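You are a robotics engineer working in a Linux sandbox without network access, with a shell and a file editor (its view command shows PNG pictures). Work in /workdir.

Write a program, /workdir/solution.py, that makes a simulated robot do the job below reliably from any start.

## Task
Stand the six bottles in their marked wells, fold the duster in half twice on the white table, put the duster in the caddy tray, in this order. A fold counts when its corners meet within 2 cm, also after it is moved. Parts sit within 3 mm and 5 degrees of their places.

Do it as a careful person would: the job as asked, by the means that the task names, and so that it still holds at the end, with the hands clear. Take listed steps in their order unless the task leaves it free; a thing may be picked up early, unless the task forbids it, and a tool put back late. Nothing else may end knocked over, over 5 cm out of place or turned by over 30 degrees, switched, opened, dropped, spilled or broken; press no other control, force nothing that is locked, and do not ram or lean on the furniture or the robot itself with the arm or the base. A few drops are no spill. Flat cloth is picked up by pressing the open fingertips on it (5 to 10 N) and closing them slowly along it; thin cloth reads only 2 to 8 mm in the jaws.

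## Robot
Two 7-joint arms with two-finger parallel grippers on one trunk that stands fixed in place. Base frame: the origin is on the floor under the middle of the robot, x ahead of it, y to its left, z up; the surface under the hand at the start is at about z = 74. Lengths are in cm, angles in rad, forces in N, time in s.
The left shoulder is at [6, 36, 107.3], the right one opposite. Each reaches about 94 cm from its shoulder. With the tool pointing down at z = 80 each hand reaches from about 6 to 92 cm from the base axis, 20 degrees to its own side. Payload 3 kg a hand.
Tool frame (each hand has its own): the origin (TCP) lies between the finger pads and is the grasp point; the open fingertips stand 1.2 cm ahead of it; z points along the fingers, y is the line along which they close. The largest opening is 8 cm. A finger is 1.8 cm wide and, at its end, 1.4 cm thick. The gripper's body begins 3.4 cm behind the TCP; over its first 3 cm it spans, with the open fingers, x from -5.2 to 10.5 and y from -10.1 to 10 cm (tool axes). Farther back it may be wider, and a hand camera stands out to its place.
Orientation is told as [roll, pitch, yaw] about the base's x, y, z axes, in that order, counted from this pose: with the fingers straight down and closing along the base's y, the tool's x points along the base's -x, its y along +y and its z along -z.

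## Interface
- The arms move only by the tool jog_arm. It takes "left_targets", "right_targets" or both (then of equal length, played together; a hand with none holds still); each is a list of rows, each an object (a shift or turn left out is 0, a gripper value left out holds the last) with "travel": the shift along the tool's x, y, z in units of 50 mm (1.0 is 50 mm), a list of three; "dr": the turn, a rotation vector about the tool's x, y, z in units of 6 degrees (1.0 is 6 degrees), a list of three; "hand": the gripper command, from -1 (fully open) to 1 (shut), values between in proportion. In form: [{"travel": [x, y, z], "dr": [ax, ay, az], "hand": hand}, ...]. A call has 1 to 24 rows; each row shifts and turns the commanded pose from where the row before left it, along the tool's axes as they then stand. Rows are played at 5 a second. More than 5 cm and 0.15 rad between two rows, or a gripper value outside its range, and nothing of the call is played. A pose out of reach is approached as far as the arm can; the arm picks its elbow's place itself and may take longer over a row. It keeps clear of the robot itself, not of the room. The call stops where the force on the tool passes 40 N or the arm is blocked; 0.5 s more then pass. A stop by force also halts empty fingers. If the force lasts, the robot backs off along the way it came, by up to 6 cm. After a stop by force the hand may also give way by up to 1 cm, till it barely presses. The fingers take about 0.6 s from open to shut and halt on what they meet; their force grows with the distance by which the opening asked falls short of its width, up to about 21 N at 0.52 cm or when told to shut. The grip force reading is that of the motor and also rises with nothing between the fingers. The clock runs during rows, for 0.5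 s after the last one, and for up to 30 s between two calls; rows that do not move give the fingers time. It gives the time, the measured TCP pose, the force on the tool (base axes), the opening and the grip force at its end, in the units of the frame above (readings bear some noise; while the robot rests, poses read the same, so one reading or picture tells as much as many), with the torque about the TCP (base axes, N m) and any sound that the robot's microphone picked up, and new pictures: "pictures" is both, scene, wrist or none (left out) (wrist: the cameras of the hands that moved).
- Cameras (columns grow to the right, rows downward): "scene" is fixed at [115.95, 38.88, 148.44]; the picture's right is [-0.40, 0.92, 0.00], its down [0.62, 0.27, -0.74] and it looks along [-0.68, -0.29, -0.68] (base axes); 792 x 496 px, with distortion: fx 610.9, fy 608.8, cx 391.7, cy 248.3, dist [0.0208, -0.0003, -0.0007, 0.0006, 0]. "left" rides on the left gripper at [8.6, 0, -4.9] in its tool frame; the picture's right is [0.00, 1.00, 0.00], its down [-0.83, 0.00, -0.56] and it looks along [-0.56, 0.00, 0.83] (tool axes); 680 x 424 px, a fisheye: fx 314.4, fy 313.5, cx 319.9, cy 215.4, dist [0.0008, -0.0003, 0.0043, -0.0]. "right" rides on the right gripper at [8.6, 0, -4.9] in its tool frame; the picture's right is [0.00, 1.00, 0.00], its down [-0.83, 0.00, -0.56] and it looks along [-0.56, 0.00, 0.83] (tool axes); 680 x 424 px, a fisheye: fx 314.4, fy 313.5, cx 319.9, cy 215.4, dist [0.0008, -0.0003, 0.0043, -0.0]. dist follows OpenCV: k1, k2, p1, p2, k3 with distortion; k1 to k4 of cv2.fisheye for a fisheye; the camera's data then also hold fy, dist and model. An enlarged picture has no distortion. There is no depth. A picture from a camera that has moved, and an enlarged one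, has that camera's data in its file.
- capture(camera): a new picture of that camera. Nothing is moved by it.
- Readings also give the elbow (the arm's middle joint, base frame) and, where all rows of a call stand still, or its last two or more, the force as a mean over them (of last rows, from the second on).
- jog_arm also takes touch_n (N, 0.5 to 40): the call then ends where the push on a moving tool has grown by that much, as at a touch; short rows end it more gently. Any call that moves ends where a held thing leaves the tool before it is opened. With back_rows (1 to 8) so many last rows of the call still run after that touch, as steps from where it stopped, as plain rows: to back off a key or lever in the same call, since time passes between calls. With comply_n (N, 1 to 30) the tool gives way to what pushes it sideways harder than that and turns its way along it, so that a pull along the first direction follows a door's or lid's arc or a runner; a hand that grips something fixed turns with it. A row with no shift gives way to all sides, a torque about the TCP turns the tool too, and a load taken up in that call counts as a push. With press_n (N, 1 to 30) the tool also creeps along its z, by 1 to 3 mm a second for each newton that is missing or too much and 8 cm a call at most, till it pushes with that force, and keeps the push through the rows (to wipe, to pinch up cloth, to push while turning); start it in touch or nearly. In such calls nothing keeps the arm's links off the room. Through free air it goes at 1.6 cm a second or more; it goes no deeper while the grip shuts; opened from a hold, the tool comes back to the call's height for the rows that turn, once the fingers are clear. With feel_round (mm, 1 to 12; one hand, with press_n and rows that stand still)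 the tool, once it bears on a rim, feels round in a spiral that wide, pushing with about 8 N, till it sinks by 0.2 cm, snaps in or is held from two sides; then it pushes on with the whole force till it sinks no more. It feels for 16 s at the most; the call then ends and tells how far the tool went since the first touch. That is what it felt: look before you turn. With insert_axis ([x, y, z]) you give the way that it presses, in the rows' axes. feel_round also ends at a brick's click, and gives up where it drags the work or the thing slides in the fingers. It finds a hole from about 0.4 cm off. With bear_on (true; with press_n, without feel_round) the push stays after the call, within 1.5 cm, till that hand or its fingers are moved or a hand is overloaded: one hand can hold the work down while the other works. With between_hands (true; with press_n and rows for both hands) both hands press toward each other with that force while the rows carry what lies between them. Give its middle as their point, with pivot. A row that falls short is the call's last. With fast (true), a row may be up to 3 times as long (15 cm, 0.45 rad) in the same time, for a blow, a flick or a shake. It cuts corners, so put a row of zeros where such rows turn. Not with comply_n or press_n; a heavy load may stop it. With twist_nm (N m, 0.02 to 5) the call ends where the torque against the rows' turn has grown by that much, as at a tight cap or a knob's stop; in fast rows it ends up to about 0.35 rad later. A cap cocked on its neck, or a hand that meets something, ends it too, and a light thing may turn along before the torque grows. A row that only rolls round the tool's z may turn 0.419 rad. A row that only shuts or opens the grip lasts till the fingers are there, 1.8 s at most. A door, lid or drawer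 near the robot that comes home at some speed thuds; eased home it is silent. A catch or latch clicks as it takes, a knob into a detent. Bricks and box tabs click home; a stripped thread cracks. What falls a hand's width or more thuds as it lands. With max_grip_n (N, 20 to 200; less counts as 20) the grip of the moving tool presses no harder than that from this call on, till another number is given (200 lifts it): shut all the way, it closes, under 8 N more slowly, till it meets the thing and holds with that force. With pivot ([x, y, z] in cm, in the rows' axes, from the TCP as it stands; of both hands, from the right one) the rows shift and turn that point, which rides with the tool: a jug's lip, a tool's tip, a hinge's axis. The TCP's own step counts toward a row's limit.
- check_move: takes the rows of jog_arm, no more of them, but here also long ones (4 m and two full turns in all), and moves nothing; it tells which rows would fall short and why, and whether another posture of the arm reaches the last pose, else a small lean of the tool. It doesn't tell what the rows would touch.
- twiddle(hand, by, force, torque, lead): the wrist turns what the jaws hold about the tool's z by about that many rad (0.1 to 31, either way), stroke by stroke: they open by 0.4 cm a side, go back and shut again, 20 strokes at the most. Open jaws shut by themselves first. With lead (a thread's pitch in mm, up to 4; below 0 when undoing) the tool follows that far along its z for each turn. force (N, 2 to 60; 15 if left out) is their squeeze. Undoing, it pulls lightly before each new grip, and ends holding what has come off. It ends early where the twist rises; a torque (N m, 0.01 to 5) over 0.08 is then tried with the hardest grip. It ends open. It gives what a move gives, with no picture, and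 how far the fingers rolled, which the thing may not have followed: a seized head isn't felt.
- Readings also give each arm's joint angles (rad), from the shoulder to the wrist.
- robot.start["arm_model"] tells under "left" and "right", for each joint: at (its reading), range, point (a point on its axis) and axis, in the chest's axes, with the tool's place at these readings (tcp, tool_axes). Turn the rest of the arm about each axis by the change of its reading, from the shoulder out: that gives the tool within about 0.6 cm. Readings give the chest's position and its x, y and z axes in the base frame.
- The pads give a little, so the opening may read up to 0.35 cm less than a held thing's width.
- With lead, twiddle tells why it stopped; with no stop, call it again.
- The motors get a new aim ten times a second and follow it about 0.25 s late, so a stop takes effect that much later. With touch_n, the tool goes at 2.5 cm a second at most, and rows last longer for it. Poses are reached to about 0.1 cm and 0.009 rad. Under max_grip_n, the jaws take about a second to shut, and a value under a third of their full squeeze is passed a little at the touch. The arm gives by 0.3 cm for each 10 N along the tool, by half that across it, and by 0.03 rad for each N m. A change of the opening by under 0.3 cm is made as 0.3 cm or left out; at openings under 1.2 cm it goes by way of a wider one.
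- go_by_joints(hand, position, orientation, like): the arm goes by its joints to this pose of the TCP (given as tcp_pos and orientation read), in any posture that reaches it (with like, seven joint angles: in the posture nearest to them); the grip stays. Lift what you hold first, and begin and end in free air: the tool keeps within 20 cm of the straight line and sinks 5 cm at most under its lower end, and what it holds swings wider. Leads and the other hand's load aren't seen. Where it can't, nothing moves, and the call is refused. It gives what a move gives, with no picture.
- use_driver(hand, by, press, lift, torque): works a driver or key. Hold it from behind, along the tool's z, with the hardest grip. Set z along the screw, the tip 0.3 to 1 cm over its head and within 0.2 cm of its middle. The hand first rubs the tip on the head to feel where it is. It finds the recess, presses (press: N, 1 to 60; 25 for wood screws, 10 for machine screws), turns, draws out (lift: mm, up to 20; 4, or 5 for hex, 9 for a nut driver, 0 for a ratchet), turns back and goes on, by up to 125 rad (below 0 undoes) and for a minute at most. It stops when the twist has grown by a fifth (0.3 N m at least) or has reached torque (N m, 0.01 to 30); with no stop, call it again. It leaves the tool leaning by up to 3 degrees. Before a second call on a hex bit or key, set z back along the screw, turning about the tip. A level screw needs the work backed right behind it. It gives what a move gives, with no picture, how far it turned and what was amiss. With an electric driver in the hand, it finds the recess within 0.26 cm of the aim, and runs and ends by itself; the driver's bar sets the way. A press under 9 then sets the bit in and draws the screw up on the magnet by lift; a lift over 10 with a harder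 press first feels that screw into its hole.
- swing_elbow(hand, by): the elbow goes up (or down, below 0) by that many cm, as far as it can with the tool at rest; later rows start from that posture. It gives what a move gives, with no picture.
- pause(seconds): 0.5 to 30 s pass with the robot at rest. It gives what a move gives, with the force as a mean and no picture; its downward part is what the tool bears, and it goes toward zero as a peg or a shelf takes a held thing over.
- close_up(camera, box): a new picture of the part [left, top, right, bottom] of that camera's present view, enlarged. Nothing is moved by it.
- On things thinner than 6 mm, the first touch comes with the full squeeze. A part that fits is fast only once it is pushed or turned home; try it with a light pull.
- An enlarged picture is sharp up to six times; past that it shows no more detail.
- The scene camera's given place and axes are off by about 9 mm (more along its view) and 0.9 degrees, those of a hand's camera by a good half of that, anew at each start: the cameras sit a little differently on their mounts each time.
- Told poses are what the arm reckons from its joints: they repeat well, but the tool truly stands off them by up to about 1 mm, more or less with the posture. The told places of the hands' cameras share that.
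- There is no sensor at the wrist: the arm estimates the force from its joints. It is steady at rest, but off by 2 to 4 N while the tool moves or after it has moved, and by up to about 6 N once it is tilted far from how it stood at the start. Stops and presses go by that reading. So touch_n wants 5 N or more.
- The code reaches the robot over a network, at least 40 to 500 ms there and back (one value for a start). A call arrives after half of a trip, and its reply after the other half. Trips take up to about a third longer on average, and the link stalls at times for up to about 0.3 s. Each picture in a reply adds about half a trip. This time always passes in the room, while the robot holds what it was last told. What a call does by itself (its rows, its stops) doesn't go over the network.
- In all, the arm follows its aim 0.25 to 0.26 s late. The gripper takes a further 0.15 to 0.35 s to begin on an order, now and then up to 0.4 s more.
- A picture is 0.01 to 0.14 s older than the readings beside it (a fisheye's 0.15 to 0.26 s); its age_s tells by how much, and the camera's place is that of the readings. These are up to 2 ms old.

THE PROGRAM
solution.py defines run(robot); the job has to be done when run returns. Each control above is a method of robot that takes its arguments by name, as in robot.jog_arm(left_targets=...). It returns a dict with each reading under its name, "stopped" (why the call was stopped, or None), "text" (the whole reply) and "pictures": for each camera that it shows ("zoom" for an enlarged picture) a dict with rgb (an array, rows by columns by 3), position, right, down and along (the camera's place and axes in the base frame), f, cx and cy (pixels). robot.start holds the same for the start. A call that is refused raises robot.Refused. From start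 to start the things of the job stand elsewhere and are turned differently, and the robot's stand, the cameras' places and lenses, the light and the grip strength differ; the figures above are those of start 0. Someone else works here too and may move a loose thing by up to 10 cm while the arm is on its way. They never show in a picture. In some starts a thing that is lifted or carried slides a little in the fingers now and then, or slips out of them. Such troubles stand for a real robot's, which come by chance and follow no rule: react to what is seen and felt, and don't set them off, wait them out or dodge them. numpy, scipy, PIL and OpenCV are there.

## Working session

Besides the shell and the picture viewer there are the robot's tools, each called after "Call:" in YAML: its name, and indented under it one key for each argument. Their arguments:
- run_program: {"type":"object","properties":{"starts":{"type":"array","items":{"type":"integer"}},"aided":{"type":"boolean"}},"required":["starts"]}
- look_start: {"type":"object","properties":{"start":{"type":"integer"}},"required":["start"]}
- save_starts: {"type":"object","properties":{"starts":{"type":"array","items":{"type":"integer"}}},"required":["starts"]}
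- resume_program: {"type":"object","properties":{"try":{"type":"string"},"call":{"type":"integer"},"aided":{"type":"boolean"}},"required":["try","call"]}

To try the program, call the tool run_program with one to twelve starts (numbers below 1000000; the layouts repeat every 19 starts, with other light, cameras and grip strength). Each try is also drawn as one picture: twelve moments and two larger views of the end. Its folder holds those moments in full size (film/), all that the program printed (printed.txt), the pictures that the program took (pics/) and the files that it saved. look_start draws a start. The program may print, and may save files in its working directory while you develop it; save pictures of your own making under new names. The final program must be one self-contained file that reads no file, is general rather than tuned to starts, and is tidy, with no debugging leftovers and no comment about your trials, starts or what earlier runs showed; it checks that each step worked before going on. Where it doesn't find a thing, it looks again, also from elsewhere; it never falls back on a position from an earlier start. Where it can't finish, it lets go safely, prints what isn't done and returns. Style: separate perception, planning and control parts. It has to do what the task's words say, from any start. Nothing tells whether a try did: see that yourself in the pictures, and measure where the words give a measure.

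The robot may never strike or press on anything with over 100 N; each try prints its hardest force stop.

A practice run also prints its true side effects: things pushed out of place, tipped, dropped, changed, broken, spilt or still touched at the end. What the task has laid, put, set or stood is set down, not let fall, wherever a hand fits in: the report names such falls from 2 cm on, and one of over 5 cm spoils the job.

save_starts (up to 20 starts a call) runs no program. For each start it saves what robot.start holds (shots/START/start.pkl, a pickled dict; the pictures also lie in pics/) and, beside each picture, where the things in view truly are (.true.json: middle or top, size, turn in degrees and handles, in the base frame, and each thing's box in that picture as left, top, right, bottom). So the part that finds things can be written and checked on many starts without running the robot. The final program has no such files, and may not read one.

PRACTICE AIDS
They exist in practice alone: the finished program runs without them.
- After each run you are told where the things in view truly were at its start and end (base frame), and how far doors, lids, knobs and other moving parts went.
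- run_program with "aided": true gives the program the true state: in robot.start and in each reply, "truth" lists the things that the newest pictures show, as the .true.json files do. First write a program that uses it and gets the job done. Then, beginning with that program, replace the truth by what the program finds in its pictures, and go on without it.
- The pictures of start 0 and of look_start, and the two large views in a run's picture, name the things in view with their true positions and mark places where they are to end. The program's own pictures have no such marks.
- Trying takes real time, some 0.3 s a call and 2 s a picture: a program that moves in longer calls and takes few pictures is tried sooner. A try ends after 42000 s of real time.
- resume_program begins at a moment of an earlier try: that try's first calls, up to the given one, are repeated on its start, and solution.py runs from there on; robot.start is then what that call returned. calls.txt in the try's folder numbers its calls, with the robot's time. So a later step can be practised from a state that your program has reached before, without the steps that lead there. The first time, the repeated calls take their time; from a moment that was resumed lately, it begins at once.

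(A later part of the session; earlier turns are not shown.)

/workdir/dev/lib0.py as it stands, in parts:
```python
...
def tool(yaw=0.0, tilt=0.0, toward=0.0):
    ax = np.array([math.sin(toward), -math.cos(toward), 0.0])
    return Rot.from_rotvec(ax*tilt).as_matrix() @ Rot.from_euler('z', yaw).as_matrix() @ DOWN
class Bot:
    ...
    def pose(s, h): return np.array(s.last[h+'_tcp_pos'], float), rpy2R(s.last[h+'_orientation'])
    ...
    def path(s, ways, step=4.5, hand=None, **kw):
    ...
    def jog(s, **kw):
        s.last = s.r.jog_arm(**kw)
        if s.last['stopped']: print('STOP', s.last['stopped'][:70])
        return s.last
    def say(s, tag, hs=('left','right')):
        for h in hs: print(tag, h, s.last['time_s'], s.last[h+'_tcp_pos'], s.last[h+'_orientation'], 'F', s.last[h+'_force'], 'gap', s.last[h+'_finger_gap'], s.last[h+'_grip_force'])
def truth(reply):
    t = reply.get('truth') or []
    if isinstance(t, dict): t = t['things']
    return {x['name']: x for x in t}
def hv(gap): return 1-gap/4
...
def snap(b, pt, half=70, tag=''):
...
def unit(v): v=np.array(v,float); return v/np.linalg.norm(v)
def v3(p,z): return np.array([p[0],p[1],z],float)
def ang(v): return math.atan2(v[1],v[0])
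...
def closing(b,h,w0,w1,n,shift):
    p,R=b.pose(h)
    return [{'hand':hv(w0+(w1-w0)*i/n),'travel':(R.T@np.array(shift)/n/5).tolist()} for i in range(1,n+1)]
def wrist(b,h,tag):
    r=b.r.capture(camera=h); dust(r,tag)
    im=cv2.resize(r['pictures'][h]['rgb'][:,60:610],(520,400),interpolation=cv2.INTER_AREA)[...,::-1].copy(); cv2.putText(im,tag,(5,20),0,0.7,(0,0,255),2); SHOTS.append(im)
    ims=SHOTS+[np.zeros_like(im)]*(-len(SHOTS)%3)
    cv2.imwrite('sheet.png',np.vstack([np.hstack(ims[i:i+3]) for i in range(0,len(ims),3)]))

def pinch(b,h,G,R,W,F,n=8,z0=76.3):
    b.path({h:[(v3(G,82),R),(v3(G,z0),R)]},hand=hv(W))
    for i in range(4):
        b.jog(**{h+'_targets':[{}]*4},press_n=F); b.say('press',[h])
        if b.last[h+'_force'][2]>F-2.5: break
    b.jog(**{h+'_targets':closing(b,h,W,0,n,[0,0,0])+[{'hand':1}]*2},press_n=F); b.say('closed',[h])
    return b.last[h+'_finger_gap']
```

View /workdir/tmp/a.png

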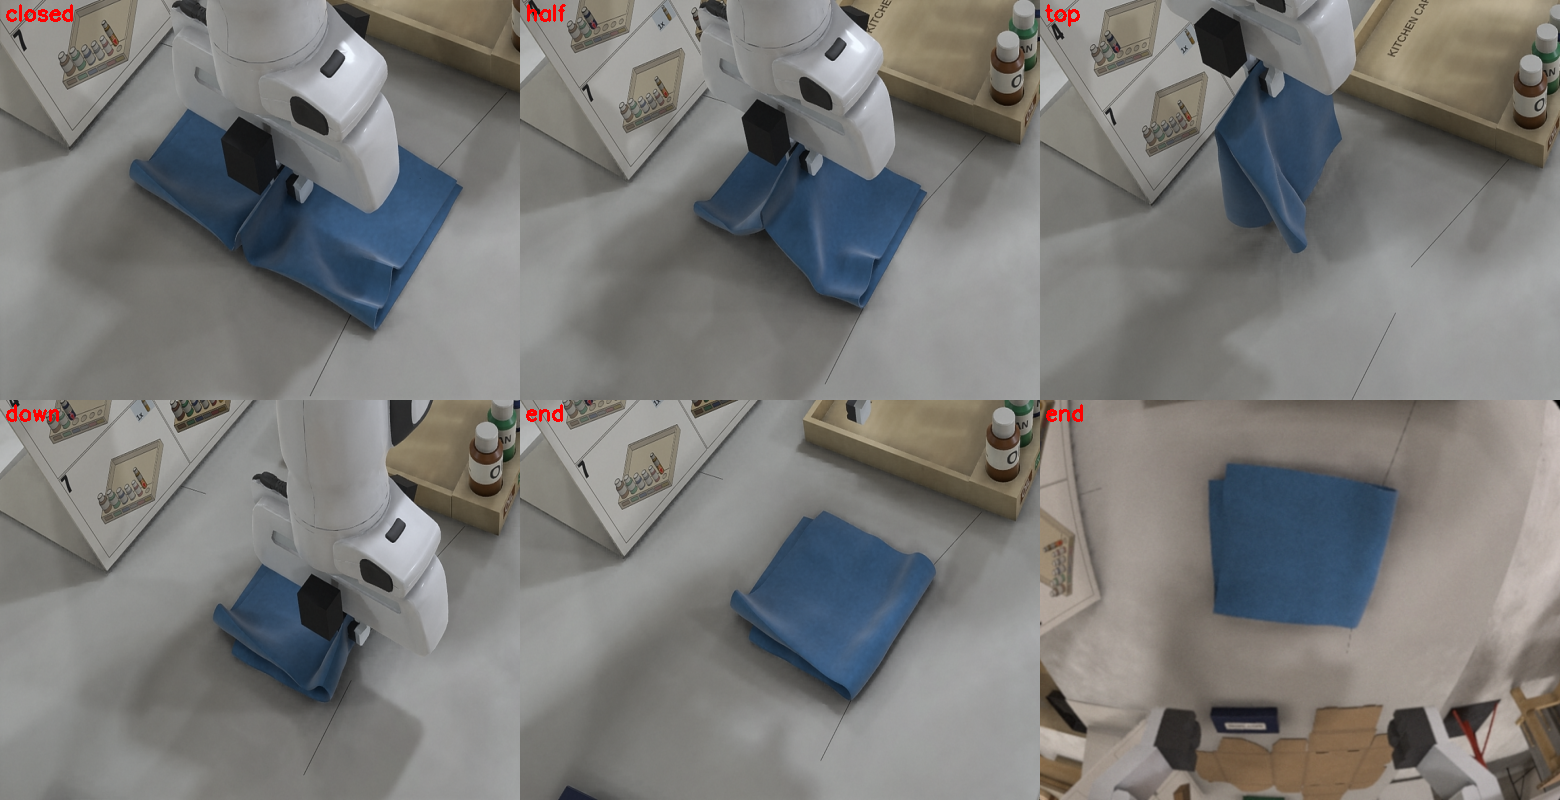

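```bash
cd /workdir/dev && cat >> lib0.py <<'EOF'
def spread(r,tag=''):
    c=np.array(truth(r)['duster']['own_corners']); d=lambda i,j: round(float(np.linalg.norm(c[i]-c[j])),1)
    print(tag,'AB',d(0,1),'CD',d(2,3),'AD',d(0,3),'BC',d(1,2),'AC',d(0,2),'BD',d(1,3))
EOF
cat > e7.py <<'EOF'
def run(robot):
    b = Bot(robot); r=robot.capture(camera='scene'); b.sc=r['pictures']['scene']; T = truth(r)
    A,B,C,D=[v3(c,0) for c in T['duster']['own_corners']]
    L=(A+B)/2; Rr=(C+D)/2; v=unit(L-Rr); u=np.array([v[1],-v[0],0]); yaw=ang(u)
    M=(L+Rr)/2+u*OFF+v*SH; h='left'; R=tool(yaw)
    b.path({'right':[([45,-38,112],tool(0))],'left':[(v3(M,84)+[0,6,0],R)]},hand=hv(W))
    g=pinch(b,h,M,R,W,F,n=N,z0=75.8)
    snap(b,v3(M,76),90,'closed')
    b.path({h:[(v3(M,90),R),(v3(M-v*6,90),R)]},step=2); b.say('top',[h])
    snap(b,v3(M,82),110,'top')
    b.path({h:[(v3(M-v*5,87),R),(v3(M+v*3,80),R),(v3(M+v*8,76.6),R)]},step=2)
    b.jog(**{h+'_targets':[{'hand':hv(W)}]})
    b.path({h:[(b.pose(h)[0]+[0,0,8],R)]},step=3)
    snap(b,v3(M,76),90,'end'); spread(robot.capture(camera='scene'))
EOF
(cat lib0.py; echo "OFF,SH,W,F,N=7.3,-0.5,7.5,18,5"; cat e7.py) > ../solution.py
```

```text
(no output)
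```

Call:
resume_program:
  try: "009_start0"
  call: 84
  aided: true

```text
start 0: the program ran to its end; ended at 168 s after 13 calls; force stops 0; side effects: none; picture: runs/013_start0/film.png
truly, at the start (base frame, cm): wood oil bottle middle [63.5, 20.4, 78.3], turned 177.0 degrees; door cleaner bottle middle [69.1, 19.8, 78.3], turned -100.0 degrees; navy paint bottle middle [30.7, 20.5, 77.8], turned 26.0 degrees; grey paint bottle middle [79.6, 19.3, 77.8], turned -15.0 degrees; cherry stain bottle middle [54.0, 21.7, 78.0], turned 157.0 degrees; wood glue bottle middle [48.1, 24.3, 78.3], turned 165.0 degrees; duster middle [71.2, -0.4, 74.1], its own corners [[87.3, 12.7, 74.1], [58.2, 15.8, 74.2], [54.8, -13.7, 74.1], [84.4, -16.8, 74.2]], 100% lying open; white table top [84.0, -6.0, 74.0], turned -180.0 degrees; caddy tray top [39.5, 0.9, 74.6], turned -180.0 degrees; leaflet middle [51.8, -27.9, 87.3], turned 176.0 degrees; care caddy middle [39.5, 3.3, 75.5], turned -180.0 degrees
truly, at the end (base frame, cm): wood oil bottle middle [49.6, 13.7, 78.9], turned 177.0 degrees; door cleaner bottle middle [45.0, 13.8, 78.9], turned -100.0 degrees; navy paint bottle middle [40.7, 13.8, 78.4], turned 26.0 degrees; grey paint bottle middle [36.6, 13.7, 78.4], turned -15.0 degrees; cherry stain bottle middle [32.6, 13.9, 78.6], turned 156.0 degrees; wood glue bottle middle [28.8, 13.9, 78.9], turned 165.0 degrees; duster middle [68.9, 2.2, 75.0], its own corners [[62.1, 0.1, 74.2], [65.2, 2.8, 74.1], [61.3, -3.9, 74.2], [62.1, -4.0, 74.1]], 24% lying open; white table top [84.0, -6.0, 74.0], turned -180.0 degrees; caddy tray top [39.5, 0.9, 74.6], turned -180.0 degrees; brown mailer right inner wall middle [96.8, 11.2, 74.1], turned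 to 0.0 degrees (shut 90.0, open 0.0); paint sample block middle [95.7, -4.5, 74.9], turned -87.0 degrees; care caddy middle [39.5, 3.3, 75.5], turned -180.0 degrees; leaflet middle [51.8, -27.9, 87.3], turned 176.0 degrees; brown mailer right wall top middle [100.5, 11.2, 74.1], turned to 0.0 degrees (shut 90.0, open 0.0); brown mailer right outer wall middle [104.2, 11.2, 74.1], turned to -0.0 degrees (shut 90.0, open 0.0); brown mailer right back ear middle [105.5, 2.3, 74.1], turned to 0.0 degrees (shut 90.0, open 0.0)
truly, parts that move: brown mailer right inner wall turns from 90 (shut) to 0 (open) degrees: 0 at the start, 0 to 0 on the way, 0 at the end; brown mailer right wall top turns from 90 (shut) to 0 (open) degrees: 0 at the start, 0 to 0 on the way, 0 at the end; brown mailer right outer wall turns from 90 (shut) to 0 (open) degrees: -0 at the start, -0 to -0 on the way, -0 at the end; brown mailer right back ear turns from 90 (shut) to 0 (open) degrees: 0 at the start, 0 to 0 on the way, 0 at the end; brown mailer right lid wing turns from 90 (shut) to 0 (open) degrees: 0 at the start, 0 to 0 on the way, 0 at the end
press left 152.9 [68.53, -0.98, 75.41] [0.0, -0.006, -0.112] F [-4.6, 1.0, 17.8] gap 7.54 0.2
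closed left 157.6 [68.68, -1.16, 75.44] [-0.007, -0.008, -0.115] F [1.6, -2.6, 19.0] gap 0.64 15.1
closed corners [[63.2, 12.1, 74.1], [63.0, 11.8, 74.3], [59.9, -10.8, 74.2], [60.6, -11.0, 74.1]] top 78.0 open 0.39 {'centre': [68.5, -0.5, 74.5]}
top left 160.9 [67.57, -6.62, 88.86] [0.004, 0.009, -0.114] F [1.1, -1.4, -0.4] gap 0.38 21.6
top corners [[61.1, -4.1, 74.3], [64.4, -1.8, 75.2], [60.0, -7.0, 77.2], [60.7, -6.1, 77.0]] top 90.6 open 0.09 {'centre': [67.3, -6.7, 82.9]}
end corners [[62.1, 0.1, 74.2], [65.2, 2.8, 74.1], [61.3, -3.9, 74.2], [62.1, -4.0, 74.1]] top 77.1 open 0.24 {'centre': [68.9, 2.2, 75.0]}
 AB 4.1 CD 0.8 AD 4.1 BC 7.8 AC 4.1 BD 7.5
```

```bash
cd /workdir/dev; (cat lib0.py; echo "OFF,SH,W,F,N=11.5,-0.5,7.5,9,8"; cat e7.py) > ../solution.py
```

```text
(no output)
```

Call:
resume_program:
  try: "009_start0"
  call: 84
  aided: true

```text
start 0: the program ran to its end; ended at 166 s after 13 calls; force stops 0; side effects: none; picture: runs/014_start0/film.png
truly, at the start (base frame, cm): wood oil bottle middle [63.5, 20.4, 78.3], turned 177.0 degrees; door cleaner bottle middle [69.1, 19.8, 78.3], turned -100.0 degrees; navy paint bottle middle [30.7, 20.5, 77.8], turned 26.0 degrees; grey paint bottle middle [79.6, 19.3, 77.8], turned -15.0 degrees; cherry stain bottle middle [54.0, 21.7, 78.0], turned 157.0 degrees; wood glue bottle middle [48.1, 24.3, 78.3], turned 165.0 degrees; duster middle [71.2, -0.4, 74.1], its own corners [[87.3, 12.7, 74.1], [58.2, 15.8, 74.2], [54.8, -13.7, 74.1], [84.4, -16.8, 74.2]], 100% lying open; white table top [84.0, -6.0, 74.0], turned -180.0 degrees; caddy tray top [39.5, 0.9, 74.6], turned -180.0 degrees; leaflet middle [51.8, -27.9, 87.3], turned 176.0 degrees; care caddy middle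 [39.5, 3.3, 75.5], turned -180.0 degrees
truly, at the end (base frame, cm): wood oil bottle middle [49.6, 13.7, 78.9], turned 177.0 degrees; door cleaner bottle middle [45.0, 13.8, 78.9], turned -100.0 degrees; navy paint bottle middle [40.7, 13.8, 78.4], turned 26.0 degrees; grey paint bottle middle [36.6, 13.7, 78.4], turned -15.0 degrees; cherry stain bottle middle [32.6, 13.9, 78.6], turned 156.0 degrees; wood glue bottle middle [28.8, 13.9, 78.9], turned 165.0 degrees; duster middle [69.6, 2.3, 74.9], its own corners [[65.1, -2.6, 74.1], [64.6, -3.5, 74.1], [61.8, -4.1, 75.2], [62.8, -3.9, 75.0]], 25% lying open; white table top [84.0, -6.0, 74.0], turned -180.0 degrees; caddy tray top [39.5, 0.9, 74.6], turned -180.0 degrees; brown mailer right inner wall middle [96.8, 11.2, 74.1], turned to 0.0 degrees (shut 90.0, open 0.0); paint sample block middle [95.7, -4.5, 74.9], turned -87.0 degrees; brown mailer right wall top middle [100.5, 11.2, 74.1], turned to 0.0 degrees (shut 90.0, open 0.0); leaflet middle [51.8, -27.9, 87.3], turned 176.0 degrees; brown mailer right outer wall middle [104.2, 11.2, 74.1], turned to -0.0 degrees (shut 90.0, open 0.0); brown mailer right back ear middle [105.5, 2.3, 74.1], turned to 0.0 degrees (shut 90.0, open 0.0); care caddy middle [39.5, 3.3, 75.5], turned -180.0 degrees
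truly, parts that move: brown mailer right inner wall turns from 90 (shut) to 0 (open) degrees: 0 at the start, 0 to 0 on the way, 0 at the end; brown mailer right wall top turns from 90 (shut) to 0 (open) degrees: 0 at the start, 0 to 0 on the way, 0 at the end; brown mailer right outer wall turns from 90 (shut) to 0 (open) degrees: -0 at the start, -0 to -0 on the way, -0 at the end; brown mailer right back ear turns from 90 (shut) to 0 (open) degrees: 0 at the start, 0 to 0 on the way, 0 at the end; brown mailer right lid wing turns from 90 (shut) to 0 (open) degrees: 0 at the start, 0 to 0 on the way, 0 at the end
press left 151.7 [72.74, -1.39, 75.44] [0.001, -0.004, -0.113] F [-0.5, -1.3, 6.7] gap 7.52 0.0
closed left 155.7 [72.83, -1.39, 75.47] [-0.005, -0.005, -0.111] F [0.9, 0.7, 9.2] gap 1.06 18.9
closed corners [[64.5, 13.1, 74.1], [64.1, 13.0, 74.3], [60.9, -12.1, 74.2], [61.6, -12.2, 74.1]] top 77.7 open 0.42 {'centre': [68.9, -0.3, 74.4]}
top left 158.8 [71.94, -7.11, 89.39] [0.007, 0.004, -0.112] F [0.4, -0.7, -0.6] gap 0.45 21.5
top corners [[65.2, -2.8, 74.1], [64.4, -3.6, 74.4], [65.4, -9.6, 75.1], [64.0, -7.5, 75.7]] top 91.1 open 0.12 {'centre': [69.2, -7.1, 82.6]}
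end corners [[65.1, -2.6, 74.1], [64.6, -3.5, 74.1], [61.8, -4.1, 75.2], [62.8, -3.9, 75.0]] top 77.6 open 0.25 {'centre': [69.6, 2.3, 74.9]}
 AB 1.0 CD 1.0 AD 2.8 BC 3.1 AC 3.8 BD 2.1
```

```bash
cd /workdir/dev; (cat lib0.py; echo "OFF,SH,W,F,N=4,-0.5,7.5,9,8"; cat e7.py) > ../solution.py
```

```text
(no output)
```

Call:
resume_program:
  try: "009_start0"
  call: 84
  aided: true

```text
start 0: the program ran to its end; ended at 167 s after 13 calls; force stops 0; side effects: none; picture: runs/015_start0/film.png
truly, at the start (base frame, cm): wood oil bottle middle [63.5, 20.4, 78.3], turned 177.0 degrees; door cleaner bottle middle [69.1, 19.8, 78.3], turned -100.0 degrees; navy paint bottle middle [30.7, 20.5, 77.8], turned 26.0 degrees; grey paint bottle middle [79.6, 19.3, 77.8], turned -15.0 degrees; cherry stain bottle middle [54.0, 21.7, 78.0], turned 157.0 degrees; wood glue bottle middle [48.1, 24.3, 78.3], turned 165.0 degrees; duster middle [71.2, -0.4, 74.1], its own corners [[87.3, 12.7, 74.1], [58.2, 15.8, 74.2], [54.8, -13.7, 74.1], [84.4, -16.8, 74.2]], 100% lying open; white table top [84.0, -6.0, 74.0], turned -180.0 degrees; caddy tray top [39.5, 0.9, 74.6], turned -180.0 degrees; leaflet middle [51.8, -27.9, 87.3], turned 176.0 degrees; care caddy middle [39.5, 3.3, 75.5], turned -180.0 degrees
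truly, at the end (base frame, cm): wood oil bottle middle [49.6, 13.7, 78.9], turned 177.0 degrees; door cleaner bottle middle [45.0, 13.8, 78.9], turned -100.0 degrees; navy paint bottle middle [40.7, 13.8, 78.4], turned 26.0 degrees; grey paint bottle middle [36.6, 13.7, 78.4], turned -15.0 degrees; cherry stain bottle middle [32.6, 13.9, 78.6], turned 156.0 degrees; wood glue bottle middle [28.8, 13.9, 78.9], turned 165.0 degrees; duster middle [68.1, 3.3, 74.5], its own corners [[60.7, -2.5, 74.3], [60.7, -2.4, 74.1], [58.7, -1.2, 74.1], [61.0, -3.6, 74.3]], 28% lying open; white table top [84.0, -6.0, 74.0], turned -180.0 degrees; caddy tray top [39.5, 0.9, 74.6], turned -180.0 degrees; care caddy middle [39.5, 3.3, 75.5], turned -180.0 degrees; leaflet middle [51.8, -27.9, 87.3], turned 176.0 degrees; brown mailer right inner wall middle [96.8, 11.2, 74.1], turned to 0.0 degrees (shut 90.0, open 0.0); paint sample block middle [95.7, -4.5, 74.9], turned -87.0 degrees; brown mailer right wall top middle [100.5, 11.2, 74.1], turned to 0.0 degrees (shut 90.0, open 0.0); brown mailer right outer wall middle [104.2, 11.2, 74.1], turned to -0.0 degrees (shut 90.0, open 0.0); brown mailer right back ear middle [105.5, 2.3, 74.1], turned to 0.0 degrees (shut 90.0, open 0.0)
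truly, parts that move: brown mailer right inner wall turns from 90 (shut) to 0 (open) degrees: 0 at the start, 0 to 0 on the way, 0 at the end; brown mailer right wall top turns from 90 (shut) to 0 (open) degrees: 0 at the start, 0 to 0 on the way, 0 at the end; brown mailer right outer wall turns from 90 (shut) to 0 (open) degrees: -0 at the start, -0 to -0 on the way, -0 at the end; brown mailer right back ear turns from 90 (shut) to 0 (open) degrees: 0 at the start, 0 to 0 on the way, 0 at the end; brown mailer right lid wing turns from 90 (shut) to 0 (open) degrees: 0 at the start, 0 to 0 on the way, 0 at the end
press left 152.3 [65.29, -0.49, 75.44] [-0.002, 0.001, -0.112] F [1.3, -1.9, 7.7] gap 7.52 0.0
closed left 157.1 [65.39, -0.45, 75.45] [0.003, 0.0, -0.108] F [-0.6, 1.0, 9.7] gap 0.38 20.9
closed corners [[62.4, 11.6, 74.1], [62.0, 11.5, 74.4], [59.0, -9.9, 74.3], [60.0, -10.9, 74.1]] top 77.4 open 0.4 {'centre': [68.1, -0.3, 74.5]}
top left 160.3 [64.39, -6.39, 89.58] [0.0, 0.0, -0.108] F [0.7, -0.3, 0.6] gap 0.38 21.6
top corners [[60.4, -4.5, 76.6], [60.1, -4.1, 76.8], [59.2, -6.7, 78.1], [60.4, -5.2, 76.4]] top 91.4 open 0.09 {'centre': [66.8, -6.6, 83.6]}
end corners [[60.7, -2.5, 74.3], [60.7, -2.4, 74.1], [58.7, -1.2, 74.1], [61.0, -3.6, 74.3]] top 76.3 open 0.28 {'centre': [68.1, 3.3, 74.5]}
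 AB 0.2 CD 3.3 AD 1.1 BC 2.3 AC 2.4 BD 1.3
```

```bash
cd /workdir; cat > dev/stack.py <<'EOF'
import cv2,glob,sys,numpy as np
n=int(sys.argv[1]); s=float(sys.argv[2]) if len(sys.argv)>2 else 0.8
im=np.vstack([cv2.imread(d+'/sheet.png') for d in sorted(glob.glob('/workdir/runs/*'))[-n:]])
cv2.imwrite('/workdir/tmp/a.png',cv2.resize(im,None,fx=s,fy=s,interpolation=cv2.INTER_AREA))
EOF
python3 dev/stack.py 3
```

```text
(no output)
```

View /workdir/tmp/a.png

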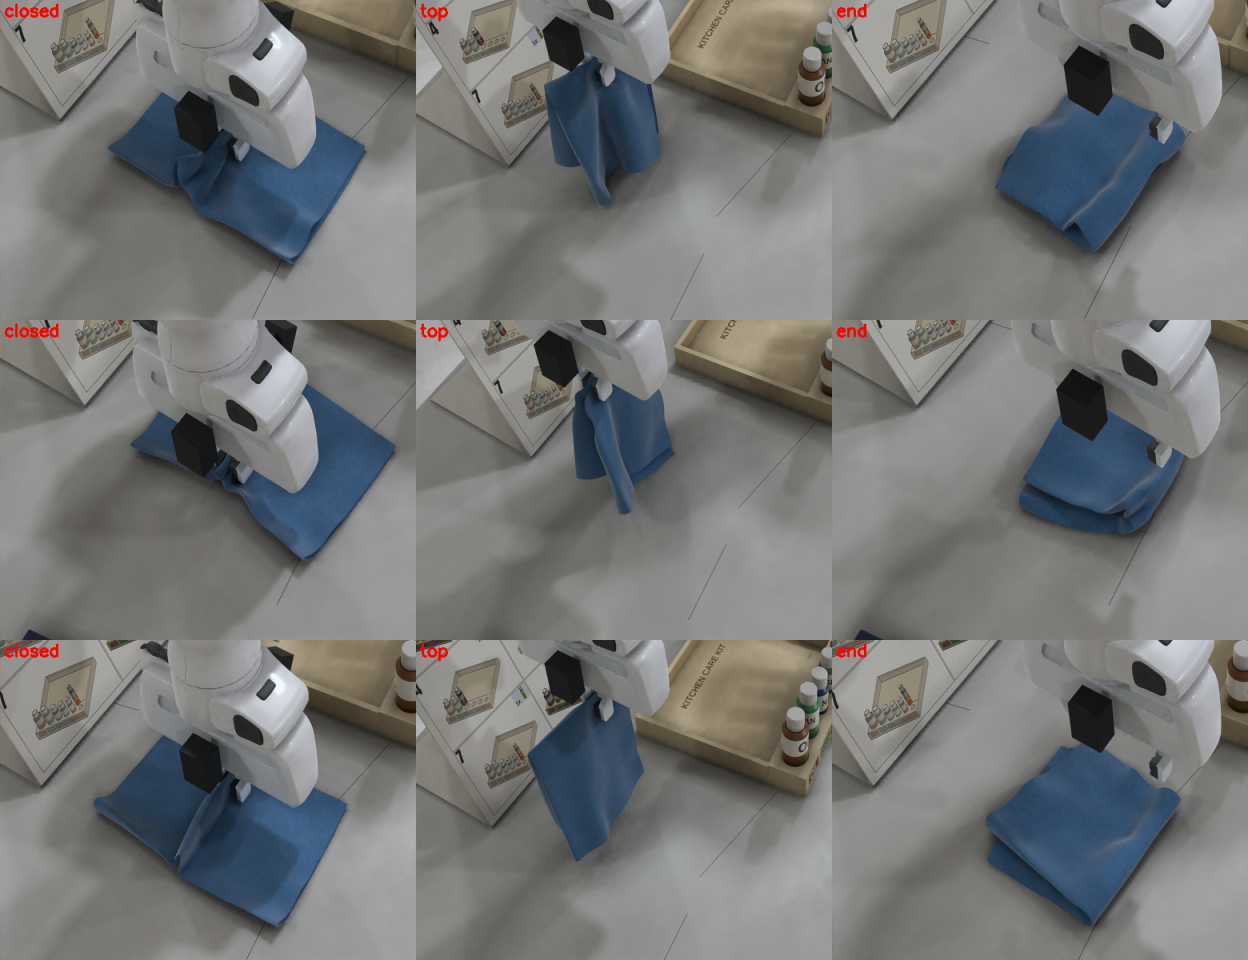

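```bash
cd /workdir/dev && cat > e7.py <<'EOF'
def run(robot):
    b = Bot(robot); r=robot.capture(camera='scene'); b.sc=r['pictures']['scene']; T = truth(r)
    A,B,C,D=[v3(c,0) for c in T['duster']['own_corners']]
    L=(A+B)/2; Rr=(C+D)/2; v=unit(L-Rr); u=np.array([v[1],-v[0],0]); yaw=ang(u)
    M=(L+Rr)/2+u*OFF+v*SH; h='left'; R=tool(yaw)
    b.path({'right':[([45,-38,112],tool(0))],'left':[(v3(M,84)+[0,6,0],R)]},hand=hv(W))
    g=pinch(b,h,M,R,W,F,n=N,z0=75.8)
    snap(b,v3(M,76),90,'closed')
    b.path({h:[(v3(M,91),R),(v3(M-v*6,91),R)]},step=2); b.say('top',[h])
    snap(b,v3(M,82),110,'top')
    b.path({h:[(v3(M-v*5,87),R),(v3(M+v*3,80),R),(v3(M+v*8,76.6),R)]},step=2)
    b.jog(**{h+'_targets':[{'hand':hv(W)}]})
    b.path({h:[(b.pose(h)[0]+[0,0,8],R)]},step=3)
    snap(b,v3(M,76),90,'end'); r=robot.capture(camera='scene'); spread(r)
    if not TR: return
    c=v3(np.mean(truth(r)['duster']['own_corners'],axis=0),0)
    E=c+v*14.3+u*OFF      # crease edge
    G=E-v*1.5; W2=7.5
    b.path({h:[(v3(G,80),R),(v3(G,76.0),R)]},hand=hv(W2))
    b.jog(**{h+'_targets':[{}]*4},press_n=8); b.say('press',[h])
    b.jog(**{h+'_targets':closing(b,h,W2,0,8,-v*W2/2)+[{'hand':1}]*2},press_n=8); b.say('closed',[h])
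    snap(b,v3(M,76),90,'closed')
    G=b.pose(h)[0]
    b.path({h:[(v3(G-v*3,82),R),(v3(G-v*9,92),R)]},step=2); b.say('top',[h])
    snap(b,v3(M,82),110,'top')
    R=tool(-math.pi/2); y=0.9+7.3-OFF
    b.path({h:[(v3(G-v*9,95),R),([31,y,94],R),([32,y,88],R),([40,y,81],R),([45,y,77.3],R)]},step=2.5)
    b.jog(**{h+'_targets':[{'hand':hv(5)}]})
    b.path({h:[(b.pose(h)[0]+[0,0,15],R)]},step=3)
    snap(b,[40,0,78],80,'end'); r=robot.capture(camera='scene'); spread(r)
EOF
(cat lib0.py; echo "OFF,SH,W,F,N,TR=5.5,0,5.5,16,8,1"; cat e7.py) > ../solution.py
```

```text
(no output)
```

Call:
resume_program:
  try: "009_start0"
  call: 84
  aided: true

```text
start 0: the program ran to its end; ended at 186 s after 25 calls; force stops 0; side effects: none; picture: runs/016_start0/film.png
truly, at the start (base frame, cm): wood oil bottle middle [63.5, 20.4, 78.3], turned 177.0 degrees; door cleaner bottle middle [69.1, 19.8, 78.3], turned -100.0 degrees; navy paint bottle middle [30.7, 20.5, 77.8], turned 26.0 degrees; grey paint bottle middle [79.6, 19.3, 77.8], turned -15.0 degrees; cherry stain bottle middle [54.0, 21.7, 78.0], turned 157.0 degrees; wood glue bottle middle [48.1, 24.3, 78.3], turned 165.0 degrees; duster middle [71.2, -0.4, 74.1], its own corners [[87.3, 12.7, 74.1], [58.2, 15.8, 74.2], [54.8, -13.7, 74.1], [84.4, -16.8, 74.2]], 100% lying open; white table top [84.0, -6.0, 74.0], turned -180.0 degrees; caddy tray top [39.5, 0.9, 74.6], turned -180.0 degrees; leaflet middle [51.8, -27.9, 87.3], turned 176.0 degrees; care caddy middle [39.5, 3.3, 75.5], turned -180.0 degrees
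truly, at the end (base frame, cm): wood oil bottle middle [49.6, 13.7, 78.9], turned 177.0 degrees; door cleaner bottle middle [45.0, 13.7, 78.9], turned -101.0 degrees; navy paint bottle middle [40.7, 13.8, 78.4], turned 26.0 degrees; grey paint bottle middle [36.6, 13.7, 78.4], turned -15.0 degrees; cherry stain bottle middle [32.6, 13.9, 78.6], turned 156.0 degrees; wood glue bottle middle [28.8, 13.9, 78.9], turned 165.0 degrees; duster middle [40.4, 1.2, 75.1], its own corners [[47.8, 7.3, 74.9], [47.7, 7.9, 75.2], [47.3, 7.8, 74.7], [47.8, 7.6, 74.7]], 27% lying open; white table top [84.0, -6.0, 74.0], turned -180.0 degrees; caddy tray top [39.5, 0.9, 74.6], turned -180.0 degrees; care caddy middle [39.5, 3.3, 75.5], turned -180.0 degrees; leaflet middle [51.8, -27.9, 87.3], turned 176.0 degrees
truly, parts that move: brown mailer right inner wall turns from 90 (shut) to 0 (open) degrees: 0 at the start, 0 to 0 on the way, 0 at the end; brown mailer right wall top turns from 90 (shut) to 0 (open) degrees: 0 at the start, 0 to 0 on the way, 0 at the end; brown mailer right outer wall turns from 90 (shut) to 0 (open) degrees: -0 at the start, -0 to -0 on the way, -0 at the end; brown mailer right back ear turns from 90 (shut) to 0 (open) degrees: 0 at the start, 0 to 0 on the way, 0 at the end; brown mailer right lid wing turns from 90 (shut) to 0 (open) degrees: 0 at the start, 0 to 0 on the way, 0 at the end; brown mailer right front ear turns from 90 (shut) to 0 (open) degrees: -0 at the start, -0 to -0 on the way, -0 at the end
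press left 151.4 [66.97, -0.22, 75.43] [-0.002, -0.007, -0.11] F [-2.2, 1.0, 13.6] gap 5.54 0.4
STOP stopped in row 5 (left hand): the held thing left the tool; the comman
closed left 155.0 [67.06, -0.35, 75.48] [-0.002, -0.012, -0.107] F [1.2, -0.1, 1.1] gap 2.03 0.1
closed corners [[63.0, 13.4, 74.1], [62.7, 13.3, 74.4], [59.5, -12.2, 74.2], [60.2, -12.4, 74.1]] top 76.8 open 0.45 {'centre': [68.4, -0.2, 74.4]}
top left 158.1 [66.05, -6.04, 90.91] [0.002, -0.002, -0.106] F [-1.2, 0.0, 0.3] gap 2.03 0.2
top corners [[63.0, 13.5, 74.1], [62.7, 13.4, 74.4], [59.5, -12.2, 74.2], [60.2, -12.4, 74.1]] top 76.5 open 0.46 {'centre': [68.4, -0.2, 74.4]}
end corners [[63.0, 13.5, 74.1], [62.7, 13.4, 74.4], [59.5, -12.2, 74.2], [60.2, -12.4, 74.1]] top 76.5 open 0.46 {'centre': [68.4, -0.2, 74.4]}
 AB 0.4 CD 0.7 AD 26.1 BC 25.8 AC 25.9 BD 25.9
press left 167.5 [68.32, 12.66, 75.39] [-0.009, -0.005, -0.108] F [-1.2, -0.6, 4.6] gap 7.54 0.2
closed left 170.1 [67.98, 9.0, 75.42] [-0.003, 0.0, -0.108] F [1.8, 2.4, 7.4] gap 0.62 13.4
closed corners [[64.0, 11.8, 74.1], [63.7, 11.9, 75.4], [59.5, -12.2, 74.2], [60.2, -12.4, 74.1]] top 76.8 open 0.42 {'centre': [68.4, -0.8, 74.5]}
top left 173.1 [66.86, -0.01, 91.55] [0.004, 0.002, -0.115] F [0.7, 0.1, -1.4] gap 0.61 12.6
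top corners [[62.7, 2.6, 90.0], [62.5, 3.0, 91.0], [59.4, -12.4, 74.2], [60.1, -12.6, 74.1]] top 92.9 open 0.27 {'centre': [67.9, -3.7, 80.3]}
end corners [[47.8, 7.3, 74.9], [47.7, 7.9, 75.2], [47.3, 7.8, 74.7], [47.8, 7.6, 74.7]] top 76.9 open 0.27 {'centre': [40.4, 1.2, 75.1]}
 AB 0.7 CD 0.5 AD 0.4 BC 0.6 AC 0.7 BD 0.6
```

```bash
cd /workdir; python3 dev/stack.py 1
```

```text
(no output)
```

View /workdir/tmp/a.png

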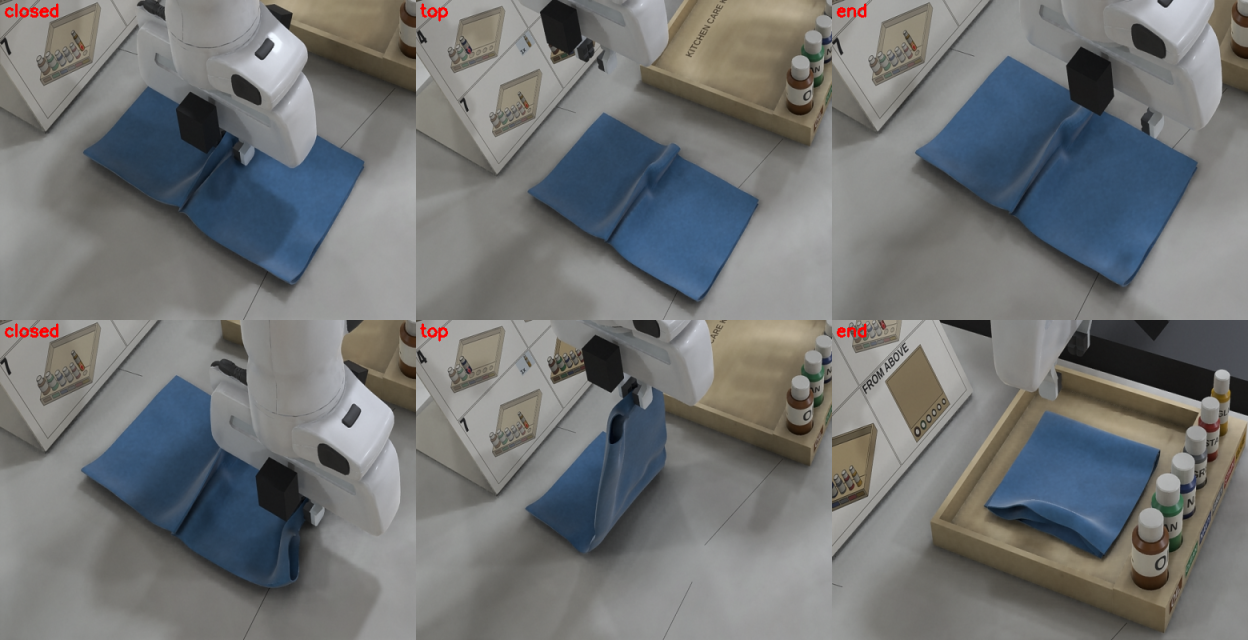

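```bash
cd /workdir/dev && cat >> lib0.py <<'EOF'
def plow(b,h,E,inw,R,d,F=8,z0=76.0,out=1.3):
    W=min(d+out,7.9); G=E+inw*(d-W/2)
    b.path({h:[(v3(G,80),R),(v3(G,z0),R)]},hand=hv(W))
    for i in range(3):
        b.jog(**{h+'_targets':[{}]*4},press_n=F); b.say('press',[h])
        if b.last[h+'_force'][2]>F-4: break
    for i in range(3):
        W=b.last[h+'_finger_gap']; n=max(2,round(W/0.9))
        b.jog(**{h+'_targets':closing(b,h,W,0,n,inw*W/2)+[{'hand':1}]*2},press_n=F); b.say('closed',[h])
        if not b.last['stopped']: break
EOF
cat > e8.py <<'EOF'
def run(robot):
    b = Bot(robot); r=robot.capture(camera='scene'); b.sc=r['pictures']['scene']; T = truth(r)
    A,B,C,D=[v3(c,0) for c in T['duster']['own_corners']]
    L=(A+B)/2; Rr=(C+D)/2; v=unit(L-Rr); u=np.array([v[1],-v[0],0]); yaw=ang(u)
    M=(L+Rr)/2+u*OFF; h='left'; R=tool(yaw); E=L+u*OFF; E2=Rr+u*OFF
    b.path({'right':[([45,-38,112],tool(0))],'left':[(v3(E,84),R)]},hand=hv(DD+1.3))
    plow(b,h,E,-v,R,DD)
    snap(b,v3(M,76),100,'closed')
    S=b.pose(h)[0]; rad=np.linalg.norm(E-E2)/2-DD; Mid=v3(M,S[2])
    arc=lambda t: Mid+v*rad*math.cos(t)+np.array([0,0,1])*((rad+1)*math.sin(t)+1.2*t/math.pi)
    b.path({h:[(arc(t),R) for t in np.linspace(0,math.pi/2,9)[1:]]})
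    snap(b,v3(M,80),100,'top')
    b.path({h:[(arc(t),R) for t in np.linspace(math.pi/2,math.pi,9)[1:]]}); b.say('down',[h])
    snap(b,v3(M,76),100,'down')
    b.jog(**{h+'_targets':closing(b,h,0,7,5,-v*3.0)})
    snap(b,v3(M,76),100,'open')
    b.path({h:[(b.pose(h)[0]+[0,0,6],R),(v3(M+v*-3,92),R)]},step=2.5)
    snap(b,v3(M,76),100,'end'); r=robot.capture(camera='scene'); spread(r)
    wrist(b,h,'end')
EOF
(cat lib0.py; echo "OFF,DD=6.5,4.0"; cat e8.py) > ../solution.py
```

```text
(no output)
```

Call:
resume_program:
  try: "009_start0"
  call: 84
  aided: true

```text
start 0: the program ran to its end; ended at 164 s after 16 calls; force stops 0; side effects: none; picture: runs/017_start0/film.png
truly, at the start (base frame, cm): wood oil bottle middle [63.5, 20.4, 78.3], turned 177.0 degrees; door cleaner bottle middle [69.1, 19.8, 78.3], turned -100.0 degrees; navy paint bottle middle [30.7, 20.5, 77.8], turned 26.0 degrees; grey paint bottle middle [79.6, 19.3, 77.8], turned -15.0 degrees; cherry stain bottle middle [54.0, 21.7, 78.0], turned 157.0 degrees; wood glue bottle middle [48.1, 24.3, 78.3], turned 165.0 degrees; duster middle [71.2, -0.4, 74.1], its own corners [[87.3, 12.7, 74.1], [58.2, 15.8, 74.2], [54.8, -13.7, 74.1], [84.4, -16.8, 74.2]], 100% lying open; white table top [84.0, -6.0, 74.0], turned -180.0 degrees; caddy tray top [39.5, 0.9, 74.6], turned -180.0 degrees; leaflet middle [51.8, -27.9, 87.3], turned 176.0 degrees; care caddy middle [39.5, 3.3, 75.5], turned -180.0 degrees
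truly, at the end (base frame, cm): wood oil bottle middle [49.6, 13.7, 78.9], turned 177.0 degrees; door cleaner bottle middle [45.0, 13.8, 78.9], turned -100.0 degrees; navy paint bottle middle [40.7, 13.8, 78.4], turned 26.0 degrees; grey paint bottle middle [36.6, 13.7, 78.4], turned -15.0 degrees; cherry stain bottle middle [32.6, 13.9, 78.6], turned 156.0 degrees; wood glue bottle middle [28.8, 13.9, 78.9], turned 165.0 degrees; duster middle [67.2, -8.7, 74.6], its own corners [[60.0, -9.3, 74.7], [59.5, -10.4, 76.2], [59.3, -14.5, 74.2], [60.0, -14.7, 74.1]], 24% lying open; white table top [84.0, -6.0, 74.0], turned -180.0 degrees; caddy tray top [39.5, 0.9, 74.6], turned -180.0 degrees; leaflet middle [51.7, -28.6, 87.3], turned 174.0 degrees; paint sample block middle [95.7, -4.5, 74.9], turned -87.0 degrees; care caddy middle [39.5, 3.3, 75.5], turned -180.0 degrees; brown mailer right inner wall middle [96.8, 11.2, 74.1], turned to 0.0 degrees (shut 90.0, open 0.0); brown mailer right wall top middle [100.5, 11.2, 74.1], turned to 0.0 degrees (shut 90.0, open 0.0); brown mailer right back ear middle [105.5, 2.3, 74.1], turned to 0.0 degrees (shut 90.0, open 0.0); brown mailer right lid wing middle [106.3, -6.7, 74.1], turned to 0.0 degrees (shut 90.0, open 0.0)
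truly, parts that move: brown mailer right inner wall turns from 90 (shut) to 0 (open) degrees: 0 at the start, 0 to 0 on the way, 0 at the end; brown mailer right wall top turns from 90 (shut) to 0 (open) degrees: 0 at the start, 0 to 0 on the way, 0 at the end; brown mailer right outer wall turns from 90 (shut) to 0 (open) degrees: -0 at the start, -0 to -0 on the way, -0 at the end; brown mailer right front ear turns from 90 (shut) to 0 (open) degrees: -0 at the start, -0 to -0 on the way, -0 at the end; brown mailer right back ear turns from 90 (shut) to 0 (open) degrees: 0 at the start, 0 to 0 on the way, 0 at the end; brown mailer right lid wing turns from 90 (shut) to 0 (open) degrees: 0 at the start, 0 to 0 on the way, 0 at the end
press left 151.0 [69.32, 13.04, 75.42] [-0.001, -0.003, -0.11] F [-0.7, -0.7, 6.2] gap 5.33 0.1
closed left 153.2 [69.16, 10.59, 75.44] [0.0, -0.011, -0.107] F [0.5, 1.7, 9.0] gap 0.82 5.6
closed corners [[64.1, 13.8, 74.3], [63.9, 13.9, 75.1], [59.3, -14.2, 74.2], [60.0, -14.4, 74.1]] top 76.9 open 0.47 {'centre': [68.2, -0.7, 74.3]}
top corners [[62.4, 2.4, 85.4], [62.2, 2.9, 86.2], [59.3, -14.5, 74.2], [60.0, -14.7, 74.1]] top 88.8 open 0.29 {'centre': [67.7, -4.3, 77.9]}
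down left 158.3 [66.56, -11.01, 76.74] [-0.003, 0.0, -0.108] F [1.2, -1.6, -0.6] gap 0.7 3.1
down corners [[60.8, -8.9, 74.8], [60.6, -8.6, 75.5], [59.3, -14.5, 74.2], [60.0, -14.7, 74.1]] top 78.0 open 0.24 {'centre': [67.2, -8.6, 74.7]}
open corners [[60.0, -9.6, 74.9], [59.9, -9.6, 76.1], [59.3, -14.5, 74.2], [60.0, -14.7, 74.1]] top 77.4 open 0.24 {'centre': [67.2, -8.7, 74.6]}
end corners [[60.0, -9.3, 74.7], [59.5, -10.4, 76.2], [59.3, -14.5, 74.2], [60.0, -14.7, 74.1]] top 77.1 open 0.24 {'centre': [67.2, -8.7, 74.6]}
 AB 1.9 CD 0.7 AD 5.4 BC 4.6 AC 5.3 BD 4.8
end corners [[60.0, -9.3, 74.7], [59.5, -10.4, 76.2], [59.3, -14.5, 74.2], [60.0, -14.7, 74.1]] top 77.1 open 0.24 {'centre': [67.2, -8.7, 74.6]}
```

```bash
cd /workdir; python3 dev/stack.py 1
```

```text
(no output)
```

View /workdir/tmp/a.png

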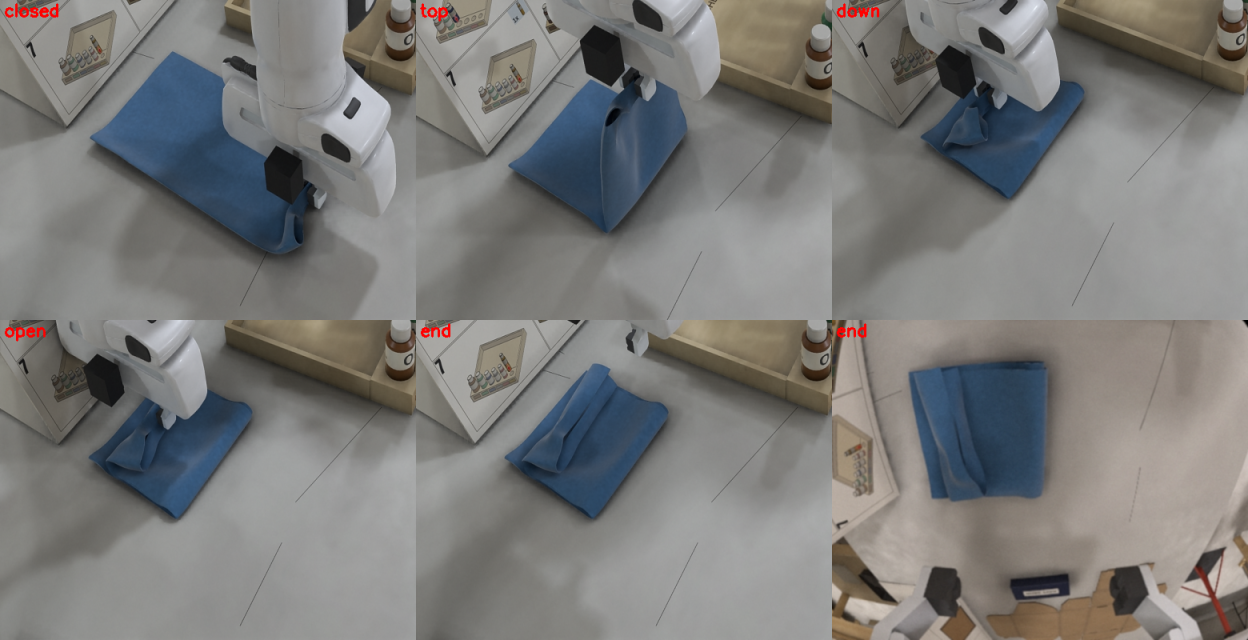

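```bash
cd /workdir/dev && cat > e9.py <<'EOF'
def run(robot):
    b = Bot(robot); r=robot.capture(camera='scene'); b.sc=r['pictures']['scene']; T = truth(r)
    A,B,C,D=[v3(c,0) for c in T['duster']['own_corners']]
    L=(A+B)/2; Rr=(C+D)/2; v=unit(L-Rr); u=np.array([v[1],-v[0],0]); yaw=ang(u)
    M=(L+Rr)/2+u*OFF; h='left'; R=tool(yaw); E=L+u*OFF; E2=Rr+u*OFF
    b.path({'right':[([45,-38,112],tool(0))],'left':[(v3(E,84),R)]},hand=hv(DD+1.3))
    plow(b,h,E,-v,R,DD)
    S=b.pose(h)[0]; Lf=29.7-DD; Z=75.2
    print('off',(S-L)@u,(S-L)@v)
    R=tool(0); X=67; Y=12
    b.path({h:[(v3(S-v*4,Z+12),tool(yaw)),(v3(S-v*14,Z+Lf+1.5),tool(yaw)),([X,Y+2,Z+Lf+1.5],R)]},step=3)
    b.jog(left_targets=[{}]*3)
    snap(b,[X,Y,85],130,'hang')
    b.path({h:[([X,Y+1,Z+Lf-0.5],R),([X,Y-4,Z+Lf-3],R),([X,Y-17,Z+Lf-15],R)]},step=2)
    b.jog(left_targets=[{}]*2)
    snap(b,[X,Y-8,78],110,'half'); wrist(b,h,'half')
    r=robot.capture(camera='scene'); A,B,C,D=[v3(c,0) for c in truth(r)['duster']['own_corners']]
    K=(C+D)/2; G=K+[OFF,-DD,0]
    b.path({h:[(v3(G+[0,-6,0],Z+7.5),R),(v3(G+[0,-2,0],Z+4),R),(v3(G,Z+1.6),R)]},step=1.5); b.say('down',[h])
    snap(b,[X,Y-8,76],90,'down')
    b.jog(**{h+'_targets':closing(b,h,0,6,4,[0,2.0,0])})
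    b.path({h:[(b.pose(h)[0]+[0,0,6],R),([X,Y-8,92],R)]},step=3)
    snap(b,[X,Y-8,76],90,'end'); r=robot.capture(camera='scene'); spread(r)
    wrist(b,h,'end')
EOF
(cat lib0.py; echo "OFF,DD=7.0,4.5"; cat e9.py) > ../solution.py
```

```text
(no output)
```

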